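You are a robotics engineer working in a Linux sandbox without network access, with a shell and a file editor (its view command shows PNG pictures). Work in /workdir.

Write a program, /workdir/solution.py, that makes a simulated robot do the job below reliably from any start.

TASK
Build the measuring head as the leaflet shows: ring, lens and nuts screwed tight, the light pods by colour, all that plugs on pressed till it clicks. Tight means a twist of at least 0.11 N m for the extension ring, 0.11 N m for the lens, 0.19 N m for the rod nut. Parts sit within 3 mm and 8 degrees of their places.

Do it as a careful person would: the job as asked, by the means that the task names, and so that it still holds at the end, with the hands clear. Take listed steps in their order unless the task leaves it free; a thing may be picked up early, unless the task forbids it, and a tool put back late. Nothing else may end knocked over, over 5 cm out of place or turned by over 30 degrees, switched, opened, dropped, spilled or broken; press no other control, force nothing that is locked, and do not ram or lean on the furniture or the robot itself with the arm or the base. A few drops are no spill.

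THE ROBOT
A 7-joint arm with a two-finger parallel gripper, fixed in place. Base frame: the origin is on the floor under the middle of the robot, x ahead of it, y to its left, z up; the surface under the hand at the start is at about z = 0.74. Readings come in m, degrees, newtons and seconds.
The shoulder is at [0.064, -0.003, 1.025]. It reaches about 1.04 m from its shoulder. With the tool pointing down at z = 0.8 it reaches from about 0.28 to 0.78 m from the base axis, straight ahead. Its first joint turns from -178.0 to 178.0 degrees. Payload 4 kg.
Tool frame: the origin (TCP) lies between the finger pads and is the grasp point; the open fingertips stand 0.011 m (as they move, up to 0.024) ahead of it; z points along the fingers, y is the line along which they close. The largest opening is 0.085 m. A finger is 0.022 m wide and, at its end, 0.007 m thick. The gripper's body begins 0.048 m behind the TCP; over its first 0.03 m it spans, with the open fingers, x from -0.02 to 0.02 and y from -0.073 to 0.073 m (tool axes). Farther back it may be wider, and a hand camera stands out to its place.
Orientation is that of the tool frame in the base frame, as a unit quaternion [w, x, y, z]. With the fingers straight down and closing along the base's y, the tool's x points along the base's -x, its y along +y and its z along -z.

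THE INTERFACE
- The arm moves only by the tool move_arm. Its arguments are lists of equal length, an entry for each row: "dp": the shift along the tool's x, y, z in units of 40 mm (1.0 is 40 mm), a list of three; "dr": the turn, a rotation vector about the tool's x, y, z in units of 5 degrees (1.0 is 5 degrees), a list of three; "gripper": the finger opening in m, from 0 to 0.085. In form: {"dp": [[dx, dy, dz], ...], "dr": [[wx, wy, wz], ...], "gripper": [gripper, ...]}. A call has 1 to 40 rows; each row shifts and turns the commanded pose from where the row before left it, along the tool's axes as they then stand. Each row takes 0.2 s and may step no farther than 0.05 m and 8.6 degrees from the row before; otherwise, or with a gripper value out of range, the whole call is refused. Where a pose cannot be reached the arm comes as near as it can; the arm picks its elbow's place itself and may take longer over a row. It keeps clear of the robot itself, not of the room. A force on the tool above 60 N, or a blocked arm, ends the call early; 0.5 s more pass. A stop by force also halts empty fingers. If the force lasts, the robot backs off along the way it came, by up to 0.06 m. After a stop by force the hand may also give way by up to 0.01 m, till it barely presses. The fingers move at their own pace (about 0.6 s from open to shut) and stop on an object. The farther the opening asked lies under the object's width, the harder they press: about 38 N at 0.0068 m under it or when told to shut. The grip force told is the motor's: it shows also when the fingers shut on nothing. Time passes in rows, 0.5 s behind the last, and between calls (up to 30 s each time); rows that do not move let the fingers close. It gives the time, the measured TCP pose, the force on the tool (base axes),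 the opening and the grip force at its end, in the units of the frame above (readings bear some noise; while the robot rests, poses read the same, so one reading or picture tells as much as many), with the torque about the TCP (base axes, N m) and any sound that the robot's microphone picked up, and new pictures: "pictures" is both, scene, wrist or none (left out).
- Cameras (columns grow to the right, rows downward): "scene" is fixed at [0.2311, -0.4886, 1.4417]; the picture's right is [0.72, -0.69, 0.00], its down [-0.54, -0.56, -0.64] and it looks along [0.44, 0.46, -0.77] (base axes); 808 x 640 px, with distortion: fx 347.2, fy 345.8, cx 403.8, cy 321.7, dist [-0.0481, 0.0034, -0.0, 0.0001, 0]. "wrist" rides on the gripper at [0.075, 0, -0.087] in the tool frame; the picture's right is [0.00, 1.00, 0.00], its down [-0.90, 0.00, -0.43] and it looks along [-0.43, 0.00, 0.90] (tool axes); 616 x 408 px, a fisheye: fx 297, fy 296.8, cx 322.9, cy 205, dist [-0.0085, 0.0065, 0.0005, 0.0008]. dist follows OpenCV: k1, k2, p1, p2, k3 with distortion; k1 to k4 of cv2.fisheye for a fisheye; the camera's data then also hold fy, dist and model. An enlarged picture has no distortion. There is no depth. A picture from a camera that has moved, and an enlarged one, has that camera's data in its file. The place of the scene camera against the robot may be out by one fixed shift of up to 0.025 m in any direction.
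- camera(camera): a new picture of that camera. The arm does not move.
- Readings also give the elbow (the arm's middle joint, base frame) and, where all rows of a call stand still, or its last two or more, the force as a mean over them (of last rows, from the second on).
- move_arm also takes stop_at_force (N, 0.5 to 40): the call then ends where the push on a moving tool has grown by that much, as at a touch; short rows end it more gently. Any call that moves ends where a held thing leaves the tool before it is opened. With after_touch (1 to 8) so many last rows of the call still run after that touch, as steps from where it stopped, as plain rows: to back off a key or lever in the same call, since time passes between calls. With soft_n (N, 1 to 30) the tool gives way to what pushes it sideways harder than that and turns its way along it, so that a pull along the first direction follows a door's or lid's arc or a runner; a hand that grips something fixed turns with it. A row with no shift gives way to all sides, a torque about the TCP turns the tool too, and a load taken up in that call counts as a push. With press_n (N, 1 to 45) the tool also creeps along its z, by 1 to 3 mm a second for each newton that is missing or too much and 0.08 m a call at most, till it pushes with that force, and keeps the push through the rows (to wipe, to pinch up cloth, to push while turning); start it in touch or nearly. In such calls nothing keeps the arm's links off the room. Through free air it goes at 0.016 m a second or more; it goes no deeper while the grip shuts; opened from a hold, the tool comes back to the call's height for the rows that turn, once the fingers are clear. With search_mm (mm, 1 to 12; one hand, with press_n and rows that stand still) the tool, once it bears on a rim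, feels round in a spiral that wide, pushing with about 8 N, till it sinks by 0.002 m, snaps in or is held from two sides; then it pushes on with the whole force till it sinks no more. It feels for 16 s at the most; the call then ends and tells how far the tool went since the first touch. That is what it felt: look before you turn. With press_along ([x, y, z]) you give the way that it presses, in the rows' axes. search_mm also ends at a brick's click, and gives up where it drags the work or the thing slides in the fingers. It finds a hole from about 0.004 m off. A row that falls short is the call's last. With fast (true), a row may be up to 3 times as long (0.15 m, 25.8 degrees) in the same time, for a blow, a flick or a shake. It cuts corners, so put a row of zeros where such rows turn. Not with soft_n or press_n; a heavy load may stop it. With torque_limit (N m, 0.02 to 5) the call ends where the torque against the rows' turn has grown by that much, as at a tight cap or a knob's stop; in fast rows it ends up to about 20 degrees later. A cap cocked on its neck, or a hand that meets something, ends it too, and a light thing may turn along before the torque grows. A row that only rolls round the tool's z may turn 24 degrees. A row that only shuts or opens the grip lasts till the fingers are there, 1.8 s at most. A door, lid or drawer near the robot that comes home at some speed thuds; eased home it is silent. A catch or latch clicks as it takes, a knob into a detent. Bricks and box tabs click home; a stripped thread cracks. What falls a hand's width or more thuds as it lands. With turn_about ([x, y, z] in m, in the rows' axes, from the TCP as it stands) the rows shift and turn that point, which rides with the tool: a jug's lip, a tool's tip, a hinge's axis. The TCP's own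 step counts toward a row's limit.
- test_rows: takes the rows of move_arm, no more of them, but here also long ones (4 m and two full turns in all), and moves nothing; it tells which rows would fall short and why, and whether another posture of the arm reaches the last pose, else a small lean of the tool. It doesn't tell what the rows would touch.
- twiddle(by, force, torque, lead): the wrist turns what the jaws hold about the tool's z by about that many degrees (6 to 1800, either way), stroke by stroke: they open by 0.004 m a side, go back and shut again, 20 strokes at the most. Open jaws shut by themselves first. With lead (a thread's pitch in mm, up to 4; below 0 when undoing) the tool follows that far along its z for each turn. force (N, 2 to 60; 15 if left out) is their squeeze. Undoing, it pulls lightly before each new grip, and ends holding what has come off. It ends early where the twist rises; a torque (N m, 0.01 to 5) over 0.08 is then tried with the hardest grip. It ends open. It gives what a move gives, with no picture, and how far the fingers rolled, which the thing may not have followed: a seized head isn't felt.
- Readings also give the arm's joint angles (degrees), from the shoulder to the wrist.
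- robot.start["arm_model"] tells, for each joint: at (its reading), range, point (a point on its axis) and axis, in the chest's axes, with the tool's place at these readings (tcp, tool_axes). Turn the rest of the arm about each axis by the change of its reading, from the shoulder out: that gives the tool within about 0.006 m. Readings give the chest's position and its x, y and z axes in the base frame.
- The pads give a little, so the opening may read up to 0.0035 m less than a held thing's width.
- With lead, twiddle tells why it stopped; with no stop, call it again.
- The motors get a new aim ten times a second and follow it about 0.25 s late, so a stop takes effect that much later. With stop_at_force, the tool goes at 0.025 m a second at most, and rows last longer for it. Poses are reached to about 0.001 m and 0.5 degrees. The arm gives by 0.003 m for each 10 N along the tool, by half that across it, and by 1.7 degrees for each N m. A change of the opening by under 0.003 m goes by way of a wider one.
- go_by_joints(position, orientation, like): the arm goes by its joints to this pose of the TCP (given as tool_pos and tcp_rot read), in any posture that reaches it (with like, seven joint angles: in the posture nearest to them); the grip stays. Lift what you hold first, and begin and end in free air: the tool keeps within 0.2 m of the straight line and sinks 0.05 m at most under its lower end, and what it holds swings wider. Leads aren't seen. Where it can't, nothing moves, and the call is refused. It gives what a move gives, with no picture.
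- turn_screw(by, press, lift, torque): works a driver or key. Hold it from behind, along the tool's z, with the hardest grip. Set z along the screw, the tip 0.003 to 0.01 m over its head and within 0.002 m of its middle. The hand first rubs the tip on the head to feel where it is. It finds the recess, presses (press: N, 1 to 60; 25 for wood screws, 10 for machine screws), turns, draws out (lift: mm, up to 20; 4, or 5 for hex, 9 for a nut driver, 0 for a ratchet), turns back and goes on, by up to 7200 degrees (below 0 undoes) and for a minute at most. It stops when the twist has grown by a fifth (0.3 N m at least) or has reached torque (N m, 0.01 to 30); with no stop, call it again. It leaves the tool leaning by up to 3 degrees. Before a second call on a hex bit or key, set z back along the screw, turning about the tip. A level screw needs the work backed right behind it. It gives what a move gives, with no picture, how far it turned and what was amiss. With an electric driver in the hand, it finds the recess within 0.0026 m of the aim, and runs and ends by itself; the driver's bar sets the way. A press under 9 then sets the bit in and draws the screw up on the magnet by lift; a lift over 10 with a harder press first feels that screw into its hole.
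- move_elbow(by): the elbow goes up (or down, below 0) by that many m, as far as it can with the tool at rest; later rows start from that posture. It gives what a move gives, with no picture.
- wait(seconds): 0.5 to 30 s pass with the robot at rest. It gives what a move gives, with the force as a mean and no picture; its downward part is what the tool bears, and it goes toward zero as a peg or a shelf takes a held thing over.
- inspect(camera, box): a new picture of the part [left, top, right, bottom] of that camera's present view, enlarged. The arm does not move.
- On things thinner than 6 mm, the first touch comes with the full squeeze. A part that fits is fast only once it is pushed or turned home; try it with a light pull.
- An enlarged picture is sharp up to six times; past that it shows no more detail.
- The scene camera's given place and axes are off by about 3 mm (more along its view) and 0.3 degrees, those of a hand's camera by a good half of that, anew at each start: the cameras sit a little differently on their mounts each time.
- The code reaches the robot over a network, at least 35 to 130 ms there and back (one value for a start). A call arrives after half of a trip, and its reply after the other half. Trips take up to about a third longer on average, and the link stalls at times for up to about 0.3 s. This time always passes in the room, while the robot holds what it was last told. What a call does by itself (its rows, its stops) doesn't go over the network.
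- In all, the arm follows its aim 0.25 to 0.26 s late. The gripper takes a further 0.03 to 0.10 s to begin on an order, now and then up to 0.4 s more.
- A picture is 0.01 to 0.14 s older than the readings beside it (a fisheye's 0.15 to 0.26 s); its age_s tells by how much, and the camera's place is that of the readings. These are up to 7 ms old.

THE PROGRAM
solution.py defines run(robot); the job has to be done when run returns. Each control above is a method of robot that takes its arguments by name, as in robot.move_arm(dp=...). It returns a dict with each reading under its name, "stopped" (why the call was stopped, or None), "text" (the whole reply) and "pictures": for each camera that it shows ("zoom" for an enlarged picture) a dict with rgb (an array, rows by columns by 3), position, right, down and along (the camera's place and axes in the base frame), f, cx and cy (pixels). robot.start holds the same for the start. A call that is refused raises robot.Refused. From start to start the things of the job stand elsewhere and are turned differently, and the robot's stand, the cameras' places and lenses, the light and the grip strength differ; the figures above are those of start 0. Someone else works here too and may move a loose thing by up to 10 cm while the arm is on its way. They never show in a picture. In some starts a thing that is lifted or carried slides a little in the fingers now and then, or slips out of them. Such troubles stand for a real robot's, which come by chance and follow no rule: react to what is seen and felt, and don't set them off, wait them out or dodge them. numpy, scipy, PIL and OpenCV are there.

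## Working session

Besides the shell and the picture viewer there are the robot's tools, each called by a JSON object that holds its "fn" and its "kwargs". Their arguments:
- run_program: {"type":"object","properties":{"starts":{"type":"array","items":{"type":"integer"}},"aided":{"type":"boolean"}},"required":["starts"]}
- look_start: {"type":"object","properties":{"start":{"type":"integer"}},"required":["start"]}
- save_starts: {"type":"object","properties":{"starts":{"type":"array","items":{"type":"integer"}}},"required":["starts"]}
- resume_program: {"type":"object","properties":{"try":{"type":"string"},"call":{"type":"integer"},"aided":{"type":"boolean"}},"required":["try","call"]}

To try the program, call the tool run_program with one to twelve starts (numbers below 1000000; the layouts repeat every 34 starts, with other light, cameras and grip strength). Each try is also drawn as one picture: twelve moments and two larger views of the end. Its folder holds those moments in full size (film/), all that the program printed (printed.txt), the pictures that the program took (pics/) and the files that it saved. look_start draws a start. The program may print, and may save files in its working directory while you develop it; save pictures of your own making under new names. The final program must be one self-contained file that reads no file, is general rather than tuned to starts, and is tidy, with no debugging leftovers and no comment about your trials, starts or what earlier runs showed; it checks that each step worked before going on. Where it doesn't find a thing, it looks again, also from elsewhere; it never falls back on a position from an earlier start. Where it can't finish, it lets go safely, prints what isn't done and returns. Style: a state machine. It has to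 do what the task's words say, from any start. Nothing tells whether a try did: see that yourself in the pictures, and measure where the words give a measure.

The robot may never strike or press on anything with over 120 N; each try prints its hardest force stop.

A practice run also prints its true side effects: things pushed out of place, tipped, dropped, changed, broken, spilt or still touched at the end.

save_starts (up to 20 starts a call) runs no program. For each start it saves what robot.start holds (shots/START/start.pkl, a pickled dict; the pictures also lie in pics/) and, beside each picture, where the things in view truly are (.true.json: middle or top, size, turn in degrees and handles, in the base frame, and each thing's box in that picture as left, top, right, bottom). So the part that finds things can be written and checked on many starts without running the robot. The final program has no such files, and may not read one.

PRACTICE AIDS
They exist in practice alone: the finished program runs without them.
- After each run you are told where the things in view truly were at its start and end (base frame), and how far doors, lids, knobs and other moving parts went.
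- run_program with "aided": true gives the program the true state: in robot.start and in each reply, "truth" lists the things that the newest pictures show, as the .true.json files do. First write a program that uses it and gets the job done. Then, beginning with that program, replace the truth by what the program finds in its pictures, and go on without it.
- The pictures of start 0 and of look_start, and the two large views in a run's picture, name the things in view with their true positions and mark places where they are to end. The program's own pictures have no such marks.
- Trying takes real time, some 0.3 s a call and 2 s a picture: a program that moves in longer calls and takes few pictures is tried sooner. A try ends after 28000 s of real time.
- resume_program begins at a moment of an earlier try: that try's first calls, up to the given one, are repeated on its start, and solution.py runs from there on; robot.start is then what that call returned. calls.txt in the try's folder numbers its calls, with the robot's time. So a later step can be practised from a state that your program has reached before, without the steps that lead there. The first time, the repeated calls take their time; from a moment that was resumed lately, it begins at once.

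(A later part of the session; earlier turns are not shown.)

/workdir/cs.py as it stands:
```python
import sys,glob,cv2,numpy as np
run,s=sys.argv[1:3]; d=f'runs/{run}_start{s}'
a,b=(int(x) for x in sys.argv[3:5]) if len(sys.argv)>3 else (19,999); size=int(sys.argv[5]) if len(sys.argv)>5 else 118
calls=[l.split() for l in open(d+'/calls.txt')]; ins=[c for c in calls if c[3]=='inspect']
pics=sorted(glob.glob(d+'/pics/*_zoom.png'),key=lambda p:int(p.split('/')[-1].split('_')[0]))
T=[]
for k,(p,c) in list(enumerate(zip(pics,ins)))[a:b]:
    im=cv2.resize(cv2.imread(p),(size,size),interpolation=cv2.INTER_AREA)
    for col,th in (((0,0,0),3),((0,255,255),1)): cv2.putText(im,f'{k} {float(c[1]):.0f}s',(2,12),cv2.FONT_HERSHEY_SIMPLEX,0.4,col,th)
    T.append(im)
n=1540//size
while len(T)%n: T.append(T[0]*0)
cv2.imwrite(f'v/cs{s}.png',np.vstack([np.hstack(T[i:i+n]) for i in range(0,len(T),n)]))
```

View /workdir/v/e1.png

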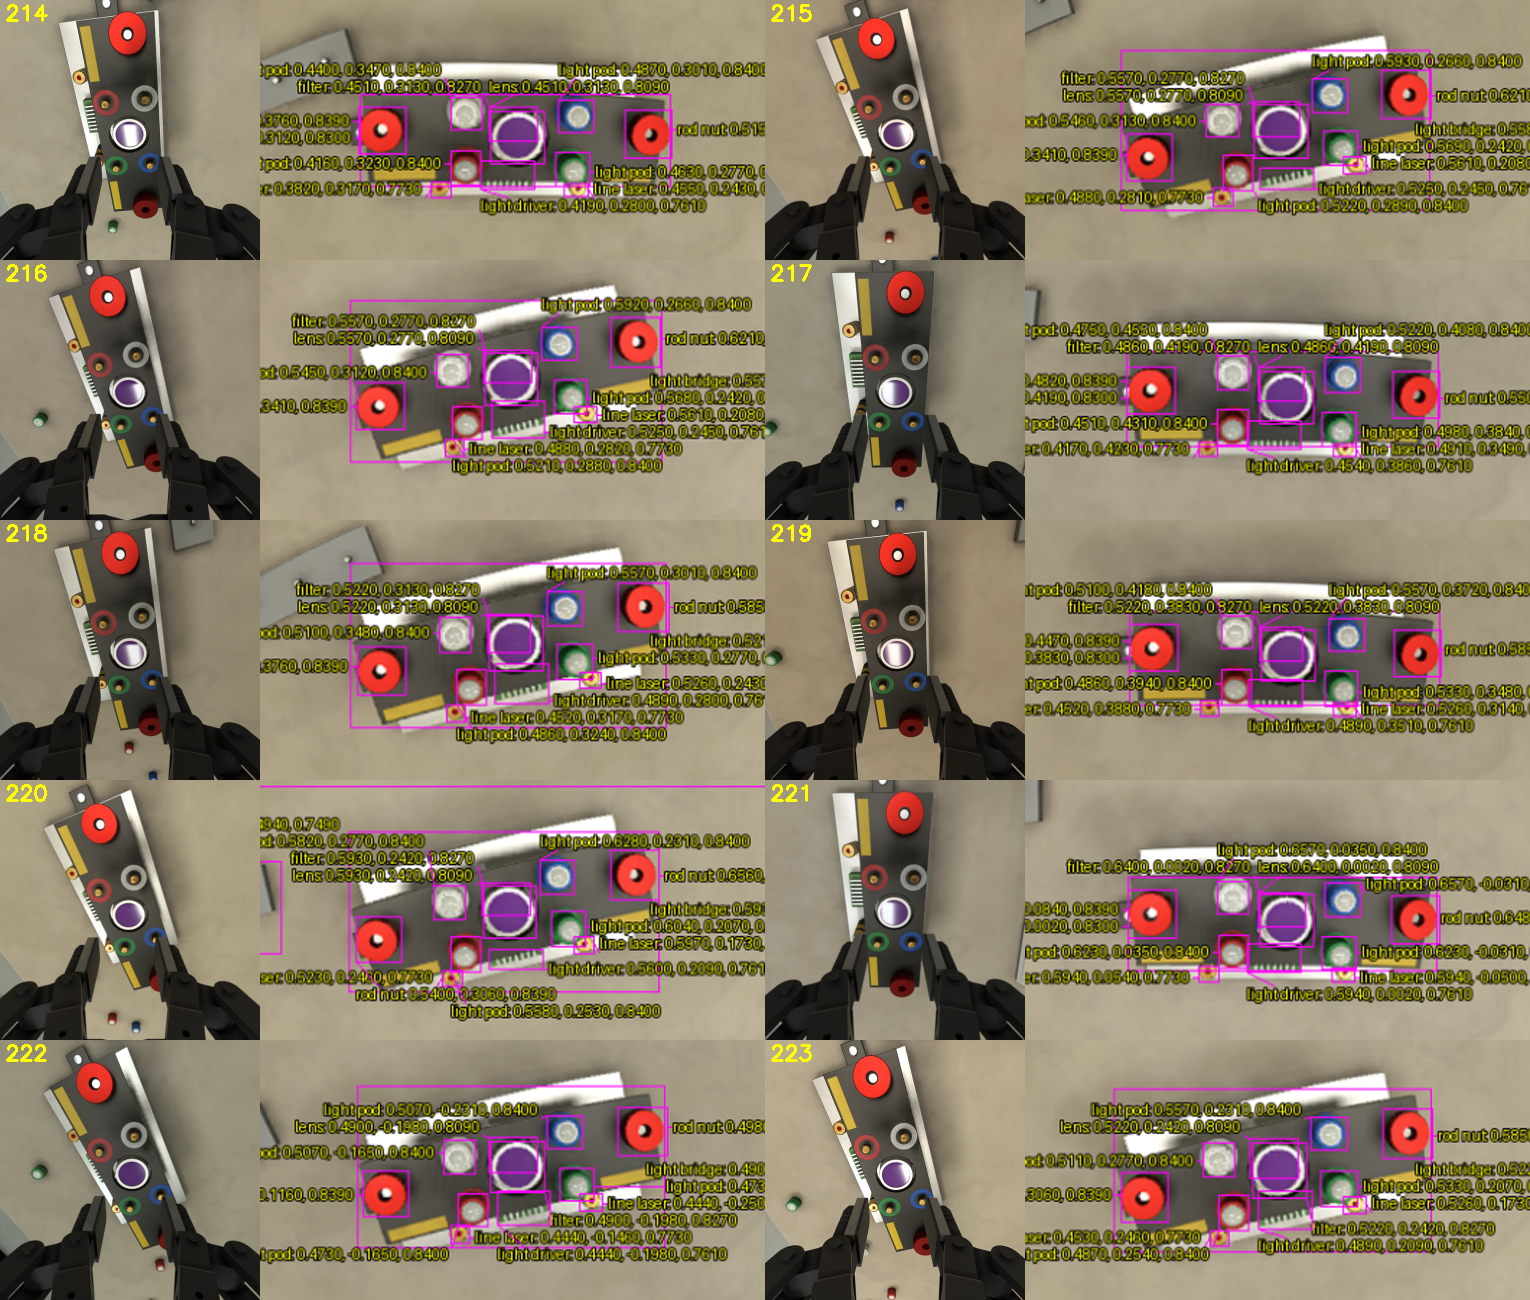

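{"fn": "run_program", "kwargs": {"starts": [224,225,226,227,228,229,230,231,232,233], "aided": false}}

```text
start 224: the program ran to its end; ended at 1248 s after 469 calls; force stops 0; side effects: none; picture: runs/039_start224/film.png
truly, at the start (base frame, m): spacer tube middle [0.271, 0.559, 0.785], turned -44.0 degrees; spacer tube middle [0.304, 0.527, 0.785], turned -44.0 degrees; light bridge middle [0.838, 0.145, 0.748], turned 142.0 degrees; camera middle [0.582, 0.636, 0.755], turned 82.0 degrees; extension ring middle [0.213, 0.404, 0.748], turned -123.0 degrees; lens middle [0.216, 0.486, 0.758], turned 128.0 degrees; filter middle [0.377, 0.27, 0.745], turned -155.0 degrees; line laser middle [0.602, 0.361, 0.761], turned 30.0 degrees; line laser middle [0.596, 0.247, 0.773], turned 173.0 degrees; light driver middle [0.52, 0.396, 0.749], turned 2.0 degrees; rod nut middle [0.678, 0.24, 0.747], turned -63.0 degrees; rod nut middle [0.759, 0.063, 0.747], turned -36.0 degrees; light pod middle [0.7, -0.013, 0.747], turned -13.0 degrees; light pod middle [0.492, 0.198, 0.747], turned 136.0 degrees; light pod middle [0.678, -0.046, 0.747], turned -140.0 degrees; light pod middle [0.554, 0.032, 0.747], turned -31.0 degrees
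truly, at the end (base frame, m): spacer tube middle [0.621, 0.225, 0.787], turned -103.0 degrees; spacer tube middle [0.505, 0.341, 0.787], turned -74.0 degrees; light bridge middle [0.557, 0.277, 0.83], turned -45.0 degrees; camera middle [0.557, 0.277, 0.767], turned 135.0 degrees; extension ring middle [0.557, 0.277, 0.786], turned -164.0 degrees; lens middle [0.557, 0.277, 0.809], turned 88.0 degrees; filter middle [0.557, 0.277, 0.827], turned -168.0 degrees; line laser middle [0.488, 0.282, 0.773], turned 30.0 degrees; line laser middle [0.561, 0.208, 0.773], turned -106.0 degrees; light driver middle [0.525, 0.245, 0.761], turned -45.0 degrees; rod nut middle [0.505, 0.341, 0.839], turned -65.0 degrees; rod nut middle [0.621, 0.225, 0.839], turned -38.0 degrees; light pod middle [0.522, 0.289, 0.84], turned 17.0 degrees; light pod middle [0.569, 0.242, 0.84], turned 136.0 degrees; light pod middle [0.593, 0.266, 0.84], turned -156.0 degrees; light pod middle [0.546, 0.313, 0.84], turned -1.0 degrees
The measuring head is built.

start 225: the program ran to its end; ended at 1519 s after 620 calls; force stops 0; side effects: none; picture: runs/039_start225/film.png
truly, at the start (base frame, m): spacer tube middle [0.404, 0.586, 0.785], turned -46.0 degrees; spacer tube middle [0.436, 0.553, 0.785], turned -46.0 degrees; light bridge middle [0.836, 0.297, 0.748], turned -38.0 degrees; camera middle [0.207, 0.499, 0.755], turned -24.0 degrees; extension ring middle [0.401, 0.385, 0.748], turned 30.0 degrees; lens middle [0.247, 0.394, 0.758], turned 98.0 degrees; filter middle [0.576, 0.47, 0.745], turned -141.0 degrees; line laser middle [0.538, 0.577, 0.761], turned -155.0 degrees; line laser middle [0.691, 0.224, 0.747], turned -143.0 degrees; light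 driver middle [0.351, 0.483, 0.749], turned -162.0 degrees; rod nut middle [0.557, 0.153, 0.747], turned 51.0 degrees; rod nut middle [0.8, 0.173, 0.747], turned 7.0 degrees; light pod middle [0.63, 0.121, 0.747], turned -89.0 degrees; light pod middle [0.734, 0.241, 0.747], turned -51.0 degrees; light pod middle [0.646, -0.045, 0.747], turned -49.0 degrees; light pod middle [0.666, 0.005, 0.747], turned 42.0 degrees
truly, at the end (base frame, m): spacer tube middle [0.54, 0.376, 0.787], turned -61.0 degrees; light bridge middle [0.593, 0.312, 0.83], turned -45.0 degrees; camera middle [0.592, 0.313, 0.767], turned -46.0 degrees; lens middle [0.592, 0.313, 0.809], turned 66.0 degrees; filter middle [0.592, 0.313, 0.827], turned -155.0 degrees; line laser middle [0.597, 0.243, 0.773], turned -141.0 degrees; line laser middle [0.523, 0.317, 0.773], turned -2.0 degrees; light driver middle [0.56, 0.28, 0.761], turned 135.0 degrees; rod nut middle [0.54, 0.376, 0.839], turned 67.0 degrees; rod nut middle [0.656, 0.26, 0.839], turned 30.0 degrees; light pod middle [0.557, 0.323, 0.84], turned -74.0 degrees; light pod middle [0.604, 0.277, 0.84], turned 28.0 degrees; light pod middle [0.628, 0.301, 0.84], turned -59.0 degrees; light pod middle [0.582, 0.347, 0.84], turned 72.0 degrees; peg board middle [0.452, 0.536, 0.749], turned -46.0 degrees; leaflet middle [0.796, 0.556, 0.873], turned -46.0 degrees
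The measuring head is built.

start 226: the program ran to its end; ended at 1360 s after 538 calls; force stops 0; side effects: none; picture: runs/039_start226/film.png
truly, at the start (base frame, m): spacer tube middle [0.403, 0.624, 0.785], turned -25.0 degrees; spacer tube middle [0.445, 0.604, 0.785], turned -25.0 degrees; light bridge middle [0.894, 0.187, 0.748], turned 153.0 degrees; camera middle [0.426, 0.438, 0.755], turned -40.0 degrees; extension ring middle [0.288, 0.517, 0.748], turned -79.0 degrees; lens middle [0.293, 0.63, 0.758], turned -90.0 degrees; filter middle [0.25, 0.405, 0.745], turned -180.0 degrees; line laser middle [0.324, 0.359, 0.761], turned 118.0 degrees; line laser middle [0.773, 0.366, 0.761], turned 119.0 degrees; light driver middle [0.4, 0.366, 0.749], turned 176.0 degrees; rod nut middle [0.675, 0.336, 0.747], turned -20.0 degrees; rod nut middle [0.639, 0.164, 0.747], turned -54.0 degrees; light pod middle [0.616, 0.042, 0.747], turned -16.0 degrees; light pod middle [0.665, 0.203, 0.747], turned -119.0 degrees; light pod middle [0.734, 0.046, 0.747], turned 70.0 degrees; light pod middle [0.68, 0.075, 0.747], turned 43.0 degrees
truly, at the end (base frame, m): spacer tube middle [0.621, 0.295, 0.787], turned -55.0 degrees; spacer tube middle [0.504, 0.412, 0.787], turned -40.0 degrees; light bridge middle [0.557, 0.347, 0.83], turned -45.0 degrees; camera middle [0.557, 0.348, 0.767], turned -135.0 degrees; extension ring middle [0.557, 0.348, 0.786], turned -108.0 degrees; lens middle [0.557, 0.348, 0.809], turned -138.0 degrees; filter middle [0.557, 0.348, 0.827], turned 150.0 degrees; line laser middle [0.488, 0.352, 0.773], turned 103.0 degrees; line laser middle [0.561, 0.279, 0.773], turned 88.0 degrees; light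 driver middle [0.525, 0.315, 0.761], turned 135.0 degrees; rod nut middle [0.621, 0.296, 0.839], turned -34.0 degrees; rod nut middle [0.505, 0.412, 0.839], turned -48.0 degrees; light pod middle [0.522, 0.359, 0.84], turned 30.0 degrees; light pod middle [0.568, 0.312, 0.84], turned -104.0 degrees; light pod middle [0.592, 0.336, 0.84], turned 137.0 degrees; light pod middle [0.546, 0.383, 0.84], turned 58.0 degrees
The measuring head is built.

start 227: the program ran to its end; ended at 1174 s after 463 calls; force stops 0; side effects: none; picture: runs/039_start227/film.png
truly, at the start (base frame, m): spacer tube middle [0.382, 0.471, 0.785], turned -43.0 degrees; spacer tube middle [0.416, 0.44, 0.785], turned -43.0 degrees; light bridge middle [0.793, 0.205, 0.748], turned 54.0 degrees; camera middle [0.388, 0.198, 0.755], turned 87.0 degrees; extension ring middle [0.314, 0.365, 0.748], turned -132.0 degrees; lens middle [0.134, 0.383, 0.758], turned -86.0 degrees; filter middle [0.542, 0.427, 0.745], turned -27.0 degrees; line laser middle [0.498, 0.271, 0.773], turned 98.0 degrees; line laser middle [0.301, 0.208, 0.761], turned -11.0 degrees; light driver middle [0.616, 0.351, 0.749], turned -132.0 degrees; rod nut middle [0.635, 0.242, 0.747], turned -152.0 degrees; rod nut middle [0.638, -0.041, 0.747], turned 83.0 degrees; light pod middle [0.654, 0.05, 0.747], turned -173.0 degrees; light pod middle [0.491, 0.121, 0.747], turned -40.0 degrees; light pod middle [0.768, -0.017, 0.747], turned -150.0 degrees; light pod middle [0.572, 0.011, 0.747], turned 49.0 degrees
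truly, at the end (base frame, m): spacer tube middle [0.585, 0.189, 0.787], turned -87.0 degrees; spacer tube middle [0.469, 0.306, 0.787], turned -58.0 degrees; light bridge middle [0.521, 0.242, 0.83], turned -45.0 degrees; camera middle [0.522, 0.242, 0.767], turned 135.0 degrees; extension ring middle [0.522, 0.242, 0.786], turned -159.0 degrees; lens middle [0.522, 0.242, 0.809], turned -126.0 degrees; filter middle [0.522, 0.242, 0.827], turned -43.0 degrees; line laser middle [0.526, 0.173, 0.773], turned 144.0 degrees; line laser middle [0.453, 0.246, 0.773], turned -26.0 degrees; light driver middle [0.489, 0.209, 0.761], turned -44.0 degrees; rod nut middle [0.469, 0.306, 0.839], turned -174.0 degrees; rod nut middle [0.585, 0.19, 0.839], turned 77.0 degrees; light pod middle [0.486, 0.253, 0.84], turned -143.0 degrees; light pod middle [0.533, 0.206, 0.84], turned -25.0 degrees; light pod middle [0.557, 0.23, 0.84], turned -120.0 degrees; light pod middle [0.51, 0.277, 0.84], turned 78.0 degrees
The measuring head is built.

start 228: the program ran to its end; ended at 1444 s after 564 calls; force stops 0; side effects: none; picture: runs/039_start228/film.png
truly, at the start (base frame, m): spacer tube middle [0.29, 0.632, 0.785], turned -36.0 degrees; spacer tube middle [0.328, 0.605, 0.785], turned -36.0 degrees; light bridge middle [0.78, 0.096, 0.748], turned 47.0 degrees; camera middle [0.555, 0.359, 0.755], turned -36.0 degrees; extension ring middle [0.258, 0.454, 0.748], turned 59.0 degrees; lens middle [0.3, 0.377, 0.758], turned 110.0 degrees; filter middle [0.462, 0.414, 0.745], turned 81.0 degrees; line laser middle [0.505, 0.366, 0.747], turned 135.0 degrees; line laser middle [0.358, 0.347, 0.773], turned -120.0 degrees; light driver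 middle [0.386, 0.442, 0.749], turned -78.0 degrees; rod nut middle [0.54, 0.199, 0.747], turned 162.0 degrees; rod nut middle [0.652, 0.11, 0.747], turned -4.0 degrees; light pod middle [0.643, 0.041, 0.747], turned 119.0 degrees; light pod middle [0.448, 0.191, 0.747], turned -100.0 degrees; light pod middle [0.554, -0.061, 0.747], turned 76.0 degrees; light pod middle [0.539, 0.13, 0.747], turned -45.0 degrees
truly, at the end (base frame, m): spacer tube middle [0.514, 0.26, 0.787], turned -80.0 degrees; spacer tube middle [0.399, 0.376, 0.787], turned -51.0 degrees; light bridge middle [0.451, 0.312, 0.83], turned -45.0 degrees; camera middle [0.451, 0.313, 0.767], turned 45.0 degrees; extension ring middle [0.451, 0.313, 0.786], turned 45.0 degrees; lens middle [0.451, 0.313, 0.809], turned 95.0 degrees; filter middle [0.451, 0.313, 0.827], turned 82.0 degrees; line laser middle [0.455, 0.243, 0.773], turned -139.0 degrees; line laser middle [0.382, 0.317, 0.773], turned -116.0 degrees; light driver middle [0.419, 0.28, 0.761], turned 135.0 degrees; rod nut middle [0.399, 0.376, 0.839], turned -111.0 degrees; rod nut middle [0.515, 0.26, 0.839], turned -7.0 degrees; light pod middle [0.416, 0.323, 0.84], turned 164.0 degrees; light pod middle [0.463, 0.277, 0.84], turned -115.0 degrees; light pod middle [0.487, 0.301, 0.84], turned 76.0 degrees; light pod middle [0.44, 0.347, 0.84], turned -25.0 degrees
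The measuring head is built.

start 229: the program ran to its end; ended at 1263 s after 474 calls; force stops 0; side effects: none; picture: runs/039_start229/film.png
truly, at the start (base frame, m): spacer tube middle [0.292, 0.613, 0.785], turned -17.0 degrees; spacer tube middle [0.336, 0.6, 0.785], turned -17.0 degrees; light bridge middle [0.819, 0.286, 0.748], turned 134.0 degrees; camera middle [0.424, 0.24, 0.755], turned 42.0 degrees; extension ring middle [0.322, 0.442, 0.748], turned -20.0 degrees; lens middle [0.21, 0.626, 0.758], turned 176.0 degrees; filter middle [0.245, 0.674, 0.745], turned 55.0 degrees; line laser middle [0.293, 0.739, 0.761], turned -126.0 degrees; line laser middle [0.367, 0.365, 0.761], turned 86.0 degrees; light driver middle [0.208, 0.432, 0.749], turned -137.0 degrees; rod nut middle [0.696, 0.284, 0.747], turned -168.0 degrees; rod nut middle [0.765, 0.197, 0.747], turned -169.0 degrees; light pod middle [0.557, 0.095, 0.747], turned -161.0 degrees; light pod middle [0.605, 0.257, 0.747], turned -120.0 degrees; light pod middle [0.742, 0.109, 0.747], turned 76.0 degrees; light pod middle [0.594, 0.118, 0.747], turned 3.0 degrees
truly, at the end (base frame, m): spacer tube middle [0.585, 0.331, 0.787], turned -62.0 degrees; spacer tube middle [0.47, 0.447, 0.787], turned -33.0 degrees; light bridge middle [0.522, 0.383, 0.83], turned -45.0 degrees; camera middle [0.522, 0.383, 0.767], turned 45.0 degrees; extension ring middle [0.522, 0.383, 0.786], turned -32.0 degrees; lens middle [0.522, 0.383, 0.809], turned 149.0 degrees; filter middle [0.522, 0.383, 0.827], turned 25.0 degrees; line laser middle [0.526, 0.314, 0.773], turned -130.0 degrees; line laser middle [0.452, 0.388, 0.773], turned 86.0 degrees; light driver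 middle [0.489, 0.351, 0.761], turned 135.0 degrees; rod nut middle [0.469, 0.447, 0.839], turned -168.0 degrees; rod nut middle [0.585, 0.331, 0.839], turned -166.0 degrees; light pod middle [0.487, 0.394, 0.84], turned -131.0 degrees; light pod middle [0.533, 0.348, 0.84], turned 180.0 degrees; light pod middle [0.557, 0.372, 0.84], turned 61.0 degrees; light pod middle [0.511, 0.418, 0.84], turned 33.0 degrees
The measuring head is built.

start 230: the program ran to its end; ended at 1800 s after 756 calls; force stops 0; side effects: none; picture: runs/039_start230/film.png
truly, at the start (base frame, m): spacer tube middle [0.334, 0.628, 0.785], turned -57.0 degrees; spacer tube middle [0.36, 0.59, 0.785], turned -57.0 degrees; light bridge middle [0.827, 0.133, 0.748], turned 172.0 degrees; camera middle [0.249, 0.551, 0.755], turned -11.0 degrees; extension ring middle [0.304, 0.425, 0.748], turned 77.0 degrees; lens middle [0.048, 0.564, 0.758], turned -117.0 degrees; filter middle [0.461, 0.608, 0.745], turned 30.0 degrees; line laser middle [0.569, 0.417, 0.761], turned 138.0 degrees; line laser middle [0.498, 0.33, 0.773], turned 103.0 degrees; light driver middle [0.441, 0.279, 0.749], turned 141.0 degrees; rod nut middle [0.668, 0.261, 0.747], turned 62.0 degrees; rod nut middle [0.621, 0.186, 0.747], turned 119.0 degrees; light pod middle [0.627, 0.071, 0.747], turned -120.0 degrees; light pod middle [0.595, 0.271, 0.747], turned -178.0 degrees; light pod middle [0.665, 0.102, 0.747], turned 82.0 degrees; light pod middle [0.524, 0.128, 0.747], turned 0.0 degrees
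truly, at the end (base frame, m): spacer tube middle [0.55, 0.296, 0.787], turned -86.0 degrees; spacer tube middle [0.434, 0.412, 0.787], turned -71.0 degrees; light bridge middle [0.486, 0.348, 0.83], turned -45.0 degrees; camera middle [0.486, 0.348, 0.767], turned 45.0 degrees; extension ring middle [0.486, 0.348, 0.786], turned 66.0 degrees; lens middle [0.486, 0.348, 0.809], turned -158.0 degrees; filter middle [0.486, 0.348, 0.827], turned -165.0 degrees; line laser middle [0.417, 0.352, 0.773], turned 139.0 degrees; line laser middle [0.491, 0.279, 0.773], turned 123.0 degrees; light driver middle [0.454, 0.315, 0.761], turned 135.0 degrees; rod nut middle [0.434, 0.412, 0.839], turned 60.0 degrees; rod nut middle [0.55, 0.296, 0.839], turned 115.0 degrees; light pod middle [0.451, 0.36, 0.84], turned -75.0 degrees; light pod middle [0.498, 0.313, 0.84], turned -103.0 degrees; light pod middle [0.522, 0.337, 0.84], turned 97.0 degrees; light pod middle [0.475, 0.384, 0.84], turned 0.0 degrees
The measuring head is built.

start 231: the program ran to its end; ended at 1098 s after 393 calls; force stops 0; side effects: none; picture: runs/039_start231/film.png
truly, at the start (base frame, m): spacer tube middle [0.408, 0.501, 0.785], turned -81.0 degrees; spacer tube middle [0.416, 0.456, 0.785], turned -81.0 degrees; light bridge middle [0.7, 0.177, 0.748], turned -50.0 degrees; camera middle [0.124, 0.436, 0.755], turned 8.0 degrees; extension ring middle [0.319, 0.318, 0.748], turned -88.0 degrees; lens middle [0.194, 0.305, 0.758], turned -28.0 degrees; filter middle [0.33, 0.576, 0.745], turned 164.0 degrees; line laser middle [0.619, 0.274, 0.761], turned 130.0 degrees; line laser middle [0.648, 0.344, 0.761], turned 76.0 degrees; light driver middle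 [0.295, 0.483, 0.749], turned -104.0 degrees; rod nut middle [0.57, 0.119, 0.747], turned -139.0 degrees; rod nut middle [0.684, 0.059, 0.747], turned 100.0 degrees; light pod middle [0.7, -0.1, 0.747], turned -153.0 degrees; light pod middle [0.463, 0.154, 0.747], turned 85.0 degrees; light pod middle [0.594, -0.035, 0.747], turned 16.0 degrees; light pod middle [0.573, 0.007, 0.747], turned -119.0 degrees
truly, at the end (base frame, m): spacer tube middle [0.469, 0.306, 0.787], turned -96.0 degrees; light bridge middle [0.521, 0.242, 0.83], turned -45.0 degrees; camera middle [0.522, 0.242, 0.767], turned -45.0 degrees; lens middle [0.522, 0.242, 0.809], turned -61.0 degrees; filter middle [0.522, 0.242, 0.827], turned 135.0 degrees; line laser middle [0.453, 0.246, 0.773], turned 130.0 degrees; line laser middle [0.526, 0.173, 0.773], turned 91.0 degrees; light driver middle [0.489, 0.209, 0.761], turned -45.0 degrees; rod nut middle [0.469, 0.306, 0.839], turned -81.0 degrees; rod nut middle [0.585, 0.19, 0.839], turned 98.0 degrees; light pod middle [0.486, 0.254, 0.84], turned -108.0 degrees; light pod middle [0.532, 0.207, 0.84], turned 100.0 degrees; light pod middle [0.557, 0.231, 0.84], turned 46.0 degrees; light pod middle [0.51, 0.278, 0.84], turned -104.0 degrees; peg board middle [0.419, 0.433, 0.749], turned -81.0 degrees; leaflet middle [0.823, 0.397, 0.873], turned -47.0 degrees
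The measuring head is built.

start 232: the program ran to its end; ended at 2619 s after 996 calls; force stops 0; side effects: none; picture: runs/039_start232/film.png
truly, at the start (base frame, m): spacer tube middle [0.49, 0.345, 0.785], turned -85.0 degrees; spacer tube middle [0.494, 0.299, 0.785], turned -85.0 degrees; light bridge middle [0.627, -0.229, 0.748], turned -177.0 degrees; camera middle [0.561, -0.027, 0.755], turned -150.0 degrees; extension ring middle [0.371, 0.147, 0.748], turned -58.0 degrees; lens middle [0.361, 0.229, 0.758], turned 171.0 degrees; filter middle [0.507, 0.137, 0.745], turned -66.0 degrees; line laser middle [0.645, 0.419, 0.761], turned 107.0 degrees; line laser middle [0.575, 0.302, 0.761], turned 122.0 degrees; light driver middle [0.605, 0.089, 0.749], turned 167.0 degrees; rod nut middle [0.446, -0.183, 0.747], turned 172.0 degrees; rod nut middle [0.519, -0.331, 0.747], turned -114.0 degrees; light pod middle [0.402, -0.294, 0.747], turned -15.0 degrees; light pod middle [0.296, -0.227, 0.747], turned -111.0 degrees; light pod middle [0.428, -0.384, 0.747], turned -90.0 degrees; light pod middle [0.362, -0.214, 0.747], turned 113.0 degrees
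truly, at the end (base frame, m): spacer tube middle [0.497, -0.13, 0.787], turned -146.0 degrees; spacer tube middle [0.498, 0.033, 0.787], turned -115.0 degrees; light bridge middle [0.49, -0.048, 0.83], turned -90.0 degrees; lens middle [0.49, -0.048, 0.809], turned 145.0 degrees; filter middle [0.49, -0.048, 0.827], turned -81.0 degrees; line laser middle [0.444, -0.1, 0.773], turned 91.0 degrees; line laser middle [0.444, 0.004, 0.773], turned 92.0 degrees; light driver middle [0.444, -0.048, 0.761], turned 90.0 degrees; rod nut middle [0.446, -0.183, 0.747], turned 172.0 degrees; rod nut middle [0.498, 0.034, 0.839], turned -100.0 degrees; light pod middle [0.402, -0.294, 0.747], turned -15.0 degrees; light pod middle [0.296, -0.227, 0.747], turned -111.0 degrees; light pod middle [0.428, -0.384, 0.747], turned -90.0 degrees; light pod middle [0.362, -0.214, 0.747], turned 113.0 degrees; leaflet middle [0.798, 0.064, 0.873], turned -82.0 degrees
Not done: nut, white pod, blue pod, green pod, red pod

start 233: the program ran to its end; ended at 1118 s after 423 calls; force stops 0; side effects: none; picture: runs/039_start233/film.png
truly, at the start (base frame, m): spacer tube middle [0.3, 0.658, 0.785], turned -69.0 degrees; spacer tube middle [0.317, 0.615, 0.785], turned -69.0 degrees; light bridge middle [0.76, 0.116, 0.748], turned -135.0 degrees; camera middle [0.419, 0.476, 0.755], turned -142.0 degrees; extension ring middle [0.209, 0.4, 0.748], turned -124.0 degrees; lens middle [0.093, 0.59, 0.758], turned -124.0 degrees; filter middle [0.588, 0.387, 0.745], turned -102.0 degrees; line laser middle [0.205, 0.543, 0.761], turned 158.0 degrees; line laser middle [0.551, 0.441, 0.761], turned -59.0 degrees; light driver middle [0.36, 0.239, 0.749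], turned 124.0 degrees; rod nut middle [0.529, 0.193, 0.748], turned -80.0 degrees; rod nut middle [0.634, 0.093, 0.747], turned 74.0 degrees; light pod middle [0.444, 0.059, 0.747], turned 138.0 degrees; light pod middle [0.47, 0.112, 0.747], turned 51.0 degrees; light pod middle [0.598, -0.085, 0.747], turned -69.0 degrees; light pod middle [0.584, 0.074, 0.747], turned 118.0 degrees
truly, at the end (base frame, m): spacer tube middle [0.514, 0.26, 0.787], turned -113.0 degrees; spacer tube middle [0.399, 0.376, 0.787], turned -84.0 degrees; light bridge middle [0.452, 0.312, 0.83], turned -45.0 degrees; camera middle [0.451, 0.313, 0.767], turned -135.0 degrees; extension ring middle [0.451, 0.313, 0.786], turned -150.0 degrees; lens middle [0.451, 0.313, 0.809], turned -165.0 degrees; filter middle [0.451, 0.313, 0.827], turned -117.0 degrees; line laser middle [0.455, 0.243, 0.773], turned 127.0 degrees; line laser middle [0.382, 0.317, 0.773], turned -59.0 degrees; light driver middle [0.419, 0.28, 0.761], turned 135.0 degrees; rod nut middle [0.399, 0.376, 0.839], turned -166.0 degrees; rod nut middle [0.515, 0.26, 0.839], turned 68.0 degrees; light pod middle [0.416, 0.324, 0.84], turned 168.0 degrees; light pod middle [0.463, 0.277, 0.84], turned 66.0 degrees; light pod middle [0.487, 0.301, 0.84], turned -54.0 degrees; light pod middle [0.44, 0.348, 0.84], turned 133.0 degrees
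The measuring head is built.
```

```bash
cd /workdir && md5sum solution.py final_v1.py && grep -n twiddle runs/039_start232/calls.txt | cut -d: -f2- | tr '\n' ';' ; echo; python cs.py 039 232 84 214
```

```text
87f462430e3b62af94ac4a63cdc1f6eb  solution.py
87f462430e3b62af94ac4a63cdc1f6eb  final_v1.py
140 329.0 s twiddle;141 354.1 s twiddle;168 456.6 s twiddle;169 482.4 s twiddle;629 1541.3 s twiddle;630 1612.0 s twiddle;631 1651.4 s twiddle;
```

View /workdir/v/cs232.png

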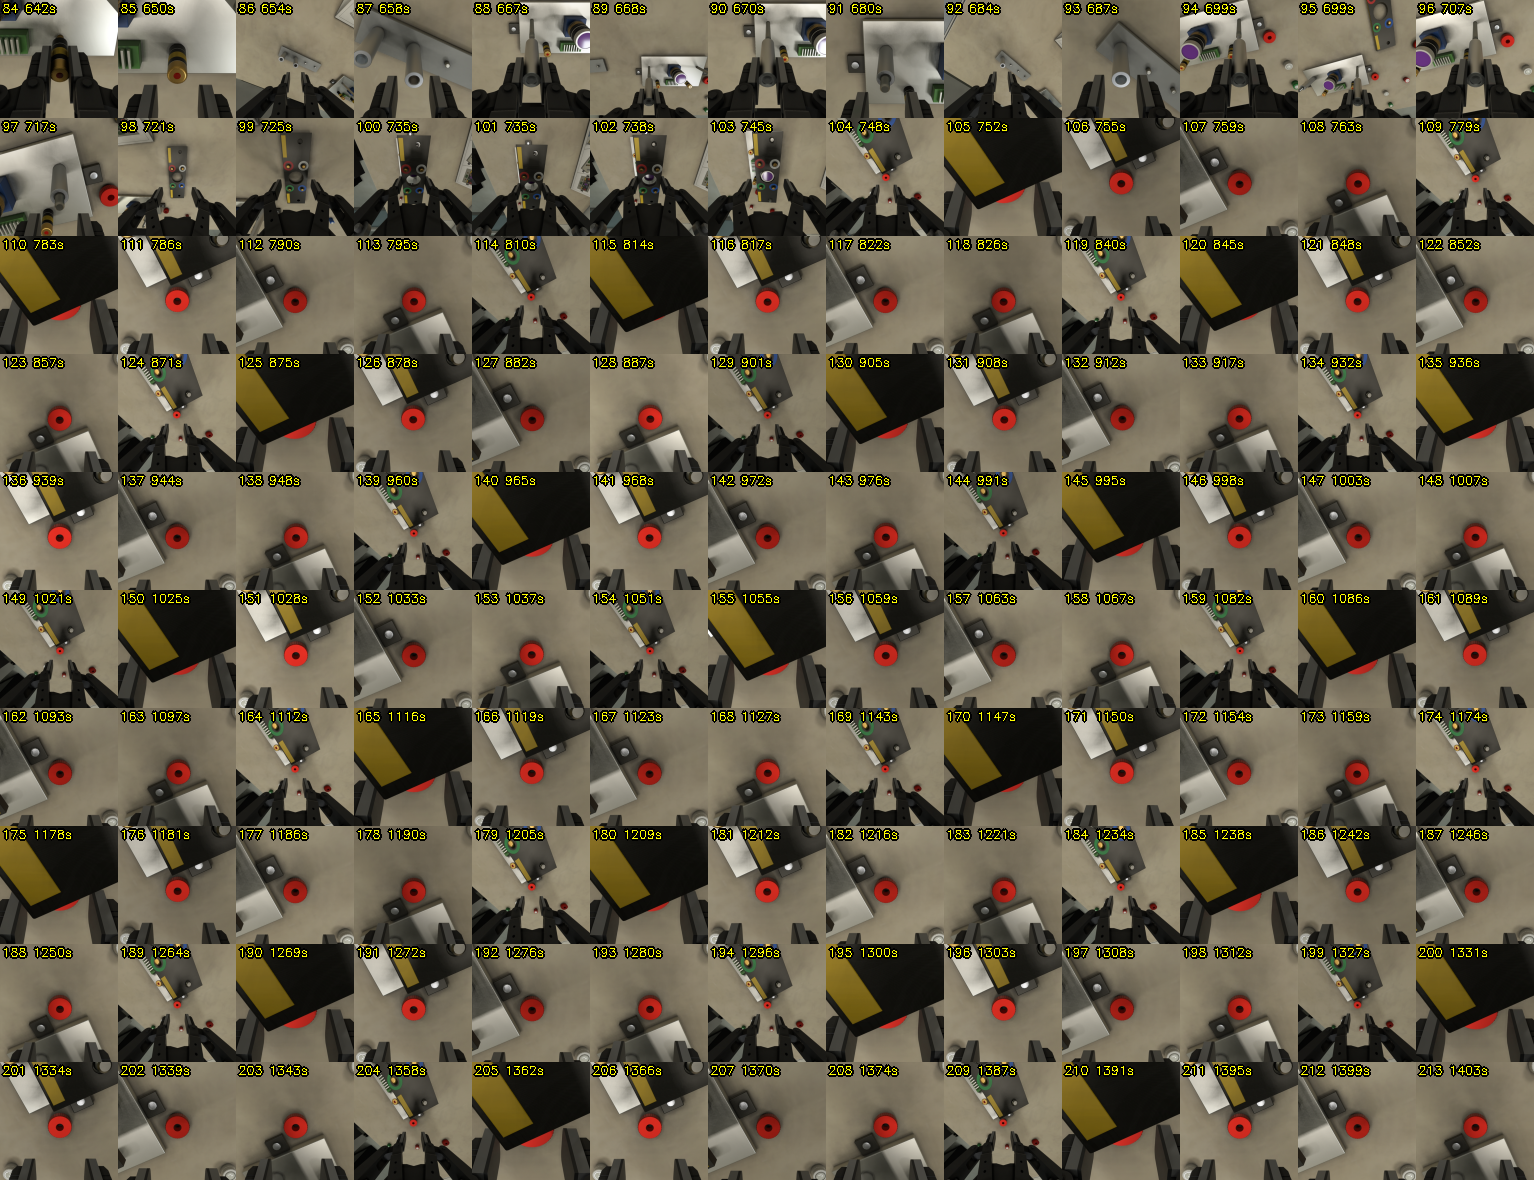

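```bash
cd /workdir; cat src/d_vision.py | sed -n 1,222p; grep -n -A22 "^def measure_resting" src/*.py | cut -d- -f3-
```

```text
# ---------------------------------------------------------------- pictures and edge fitting

def camera_pose(picture):
    pose = shift(*np.asarray(picture["position"]) * 1000)
    pose[:3, :3] = Rotation.from_matrix(np.stack([picture[k] for k in ("right", "down", "along")], 1)).as_matrix()
    return pose


class View:
    """An undistorted picture of the hand camera, with the camera's pose and what is known to block its sight."""
    COARSE = 3

    def __init__(self, picture, camera, opening, mount_error):
        self.rgb, self.f = picture["rgb"], picture["f"]
        self.middle = np.array([picture["cx"], picture["cy"]])
        self.given = camera
        self.pose = camera @ nudge(mount_error)
        self.tool = camera @ inverse(MOUNT)
        self.cover = np.full([size // self.COARSE + 1 for size in self.rgb.shape[:2]], np.inf)
        self.blind(hand_shape(opening)[:13], self.tool, 0.3)
        self.maps = None

    @property
    def eye(self):
        return self.pose[:3, 3]

    def project(self, points, pose=None):
        pose = self.pose if pose is None else pose
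        seen = (points - pose[:3, 3]) @ pose[:3, :3]
        return self.middle + self.f * seen[..., :2] / np.maximum(seen[..., 2:], 1.0)

    def rays(self, pixels):
        flat = (np.asarray(pixels, float) - self.middle) / self.f
        return np.concatenate([flat, np.ones(flat.shape[:-1] + (1,))], -1) @ self.pose[:3, :3].T

    def on_level(self, pixels, z):
        """Where the rays of these pixels meet the level z."""
        rays = self.rays(pixels)
        return self.eye + rays * (z - self.eye[2]) / np.minimum(rays[..., 2:], -1e-3)

    def depth(self, points):
        return (points - self.eye) @ self.pose[:3, 2]

    def inside(self, pixels, margin=3):
        return ((pixels >= margin) & (pixels <= np.array(self.rgb.shape[1::-1]) - 1 - margin)).all(-1)

    def cast(self, shape, pose, pixels, grow=0.0):
        """For each pixel the depth at which it meets the shape, and the number of the piece met (else -1)."""
        back = inverse(pose)
        eye, ways = apply(back, self.eye), self.rays(pixels) @ back[:3, :3].T
        depth, piece = np.full(ways.shape[:-1], np.inf), np.full(ways.shape[:-1], -1)
        for number, solid in enumerate(shape):
            enter, leave = solid.span(eye, ways, -grow - 0.01 * (number + 1))
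            nearer = (enter < leave) & (enter > 0) & (enter < depth)
            depth[nearer], piece[nearer] = enter[nearer], number
        return depth, piece

    def window(self, shape, pose, grow=0.0):
        """The corners of the picture's part that the shape takes up."""
        pixels = self.project(apply(pose, bounds(tuple(shape), grow).corners()))
        return pixels.min(0), pixels.max(0)

    def blind(self, shape, pose, grow=0.5):
        """Notes that the shape hides what is behind it."""
        for solid in solids(shape):
            low, high = (np.clip(corner / self.COARSE + k, 0, self.cover.shape[::-1]).astype(int)
                         for corner, k in zip(self.window([solid], pose, grow), (0, 2)))
            if (high > low).all():
                pixels = np.stack(np.meshgrid(*map(np.arange, low, high)), -1) * self.COARSE
                part = self.cover[low[1]:high[1], low[0]:high[0]]
                np.minimum(part, self.cast([solid], pose, pixels, grow)[0], out=part)

    def shows(self, points):
        """Which points lie in the picture with nothing known in front of them."""
        pixels = self.project(points)
        return self.inside(pixels) & (self.depth(points) < lookup(self.cover, pixels / self.COARSE))

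    def open_to(self, pixels, z, admits):
        """Which pixels look freely at admitted points of the level z."""
        points = self.on_level(pixels, z)
        return admits(points) & (self.depth(points) < lookup(self.cover, pixels / self.COARSE))

    def scale(self, point):
        """Pixels per mm at a point."""
        return self.f / max(20.0, self.depth(point))

    def slopes(self, blur):
        return gradient_products(self, 2 ** (round(2 * np.log2(max(blur, 1.0))) / 2))


@lru_cache(maxsize=6)
def smoothed(view, blur):
    """A view's picture, blurred, with its noise made about even over all brightnesses."""
    return cv2.GaussianBlur(np.sqrt(view.rgb.astype(np.float32) + 10), (0, 0), blur)


@lru_cache(maxsize=9)
def gradient_products(view, blur):
    """The products of the colour gradients (uu, uv, vv), scaled so that a step gives about its height."""
    du, dv = (cv2.Sobel(smoothed(view, blur), cv2.CV_32F, k, 1 - k, scale=np.hypot(blur, 1.2) / 3.2) for k in (1, 0))
    return np.stack([(a * b) @ np.ones(3, np.float32) for a, b in ((du, du), (du, dv), (dv, dv))], 2)


def facing_edges(shape, pose, view, count):
    """Points on the edges that face the camera, and their directions, in the shape's frame."""
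    eye = apply(inverse(pose), view.eye)
    points, ways = (np.vstack(found) for found in zip(*(s.edges(eye, count) for s in shape)))
    keep = ~hidden(points, eye, shape)
    return points[keep], ways[keep]


def visible_edges(shape, pose, view, count=40):
    """Those of the facing edges that the view shows."""
    points, ways = facing_edges(shape, pose, view, count)
    keep = view.shows(apply(pose, points))
    return points[keep], ways[keep]


def normals(view, points, ways):
    along = view.project(points + 0.1 * ways) - view.project(points)
    return along[..., ::-1] * [1, -1] / (np.linalg.norm(along, axis=-1, keepdims=True) + 1e-9)


def lookup(image, pixels):
    u, v = (np.clip(np.rint(pixels[..., k]), 0, image.shape[1 - k] - 1).astype(int) for k in (0, 1))
    return image[v, u]


def place(poses, points):
    """The points under each of many poses."""
    return points @ poses[:, :3, :3].transpose(0, 2, 1) + poses[:, None, :3, 3]


def edge_scores(view, slopes, poses, points, ways):
    """For each pose and point, from 0 to 1: how well the picture has an edge along that of the shape."""
    world = place(poses, points)
    across = normals(view, world, ways @ poses[:, :3, :3].transpose(0, 2, 1))
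    g = lookup(slopes, view.project(world))
    square = g[..., 0] * across[..., 0] ** 2 + 2 * g[..., 1] * across.prod(-1) + g[..., 2] * across[..., 1] ** 2
    strength = np.sqrt(np.maximum(square, 0))
    straight = square / (g[..., 0] + g[..., 2] + 1e-3)
    return straight ** 2 * strength / (strength + 1.5)


def steps_within(ranges, pitches):
    """A grid of small moves (three shifts, three turns), as poses."""
    axes = [np.linspace(-r, r, 2 * int(np.ceil(r / p)) + 1) if r else [0.0] for r, p in zip(ranges, pitches)]
    grid = np.stack(np.meshgrid(*axes, indexing="ij"), -1).reshape(-1, 6)
    poses = np.tile(np.eye(4), (len(grid), 1, 1))
    poses[:, :3, 3] = grid[:, :3]
    poses[:, :3, :3] = Rotation.from_rotvec(grid[:, 3:], degrees=True).as_matrix()
    return poses


def align(shape, pose, views, ranges, axes=None, pitch=0.5):
    """The pose within these ranges at which the shape's edges meet those of the pictures best.

    The moves are taken along the axes of the pose `axes` and about its origin."""
    axes = pose if axes is None else axes
    swing = np.degrees(pitch / max(radius_of(shape), 15)) * 1.5
    poses = axes @ steps_within(ranges, [pitch] * 3 + [swing] * 3) @ inverse(axes) @ pose
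    total = np.zeros(len(poses))
    for view in views:
        points, ways = visible_edges(shape, pose, view, 20)
        if len(points):
            slopes = view.slopes(0.5 * pitch * view.scale(pose[:3, 3]))
            total += np.concatenate([edge_scores(view, slopes, poses[k:k + 2000], points, ways).sum(1)
                                     for k in range(0, len(poses), 2000)])
    return poses[np.argmax(total)]


def nearest_edges(view, pixels, across, reach):
    """How far along each normal the clearest edge lies, and how much it counts."""
    steps = np.arange(-reach - 1, reach + 1.01, 0.5)
    grid = (pixels[:, None] + steps[:, None] * across[:, None]).astype(np.float32)
    profile = cv2.remap(smoothed(view, 1.1), grid[..., 0], grid[..., 1], cv2.INTER_LINEAR,
                        borderMode=cv2.BORDER_REPLICATE)
    strength = np.linalg.norm(profile[:, 2:] - profile[:, :-2], axis=2)
    before, here, after = strength[:, :-2], strength[:, 1:-1], strength[:, 2:]
    merit = np.where((here >= before) & (here >= after), here, 0) * np.exp(-(steps[2:-2] / reach) ** 2)
    rows, best = np.arange(len(pixels)), merit.argmax(1)
    a, b, c = before[rows, best], here[rows, best], after[rows, best]
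    offset = steps[2:-2][best] + np.clip(0.25 * (a - c) / np.minimum(a - 2 * b + c, -1e-6), -0.5, 0.5)
    return offset, np.where(merit[rows, best] > 0, np.clip((b - 0.08) / 0.5, 0, 1), 0)


def fit(shape, pose, views, spread, axes=None):
    """Refines a pose by the edges in the views. Gives the pose and the share of the edges that were found.

    spread holds how far each of the six moves (along `axes`) is expected to go."""
    axes = pose if axes is None else axes
    held, free = inverse(axes) @ pose, np.flatnonzero(spread)
    prior = np.diag(np.array(spread, float)[free] ** -2.0)
    state, share = np.zeros(6), 0.0
    for reach_mm in (0.9, 0.7, 0.5, 0.4, 0.3, 0.3):
        nudged = np.array([axes @ nudge(state + 1e-3 * np.eye(6)[k]) @ held for k in free])
        found = []
        for view in views:
            points, ways = visible_edges(shape, pose, view)
            if len(points):
                pixels = view.project(apply(pose, points))
                across = normals(view, apply(pose, points), ways @ pose[:3, :3].T)
                reach = max(2.0, round(2 * reach_mm * view.scale(pose[:3, 3])) / 2)
                slope = ((view.project(place(nudged, points)) - pixels) * across).sum(2).T / 1e-3
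                found.append((slope, *nearest_edges(view, pixels, across, reach), np.full(len(points), 0.4 * reach)))
        if not found:
            return pose, 0.0
        slope, offset, weight, width = map(np.concatenate, zip(*found))
        step = np.zeros(len(free))
        for _ in range(6):
            trust = weight / (1 + ((offset - slope @ step) / width) ** 2) / width ** 2 / 10
            step = np.linalg.solve(slope.T @ (slope * trust[:, None]) + prior,
                                   slope.T @ (trust * offset) - prior @ state[free])
        state[free] += step
        pose = axes @ nudge(state) @ held
        share = float(np.mean((weight > 0.1) & (np.abs(offset - slope @ step) < 1.5 * width)))
    return pose, share
src/e_search.py:294:def measure_resting(thing, *views):
    """The pose of a thing that rests about where it was seen, and the share of its edges found."""
    shape, swing = thing.part.shape, 4.0 * thing.has_yaw
    pose = snap(shape, thing.pose, views[0], 2 + radius_of(shape) / 12, swing)
    return fit(shape, pose, views, [1, 1, 0, 0, 0, swing / 4], shift(*apply(pose, middle_of(shape))))


def overlap(thing, other):
    """Whether two things would take up the same room."""
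    for one, two in ((thing, other), (other, thing)):
        inner = middle_of(one.part.shape) + 0.6 * (bounds(one.part.shape).corners() - middle_of(one.part.shape))
        points = apply(inverse(two.pose) @ one.pose, np.vstack([inner, inner.mean(0)]))
        if min(solid.distance(points).min() for solid in solids(two.part.shape)) < 0.5:
            return True
    return False
```

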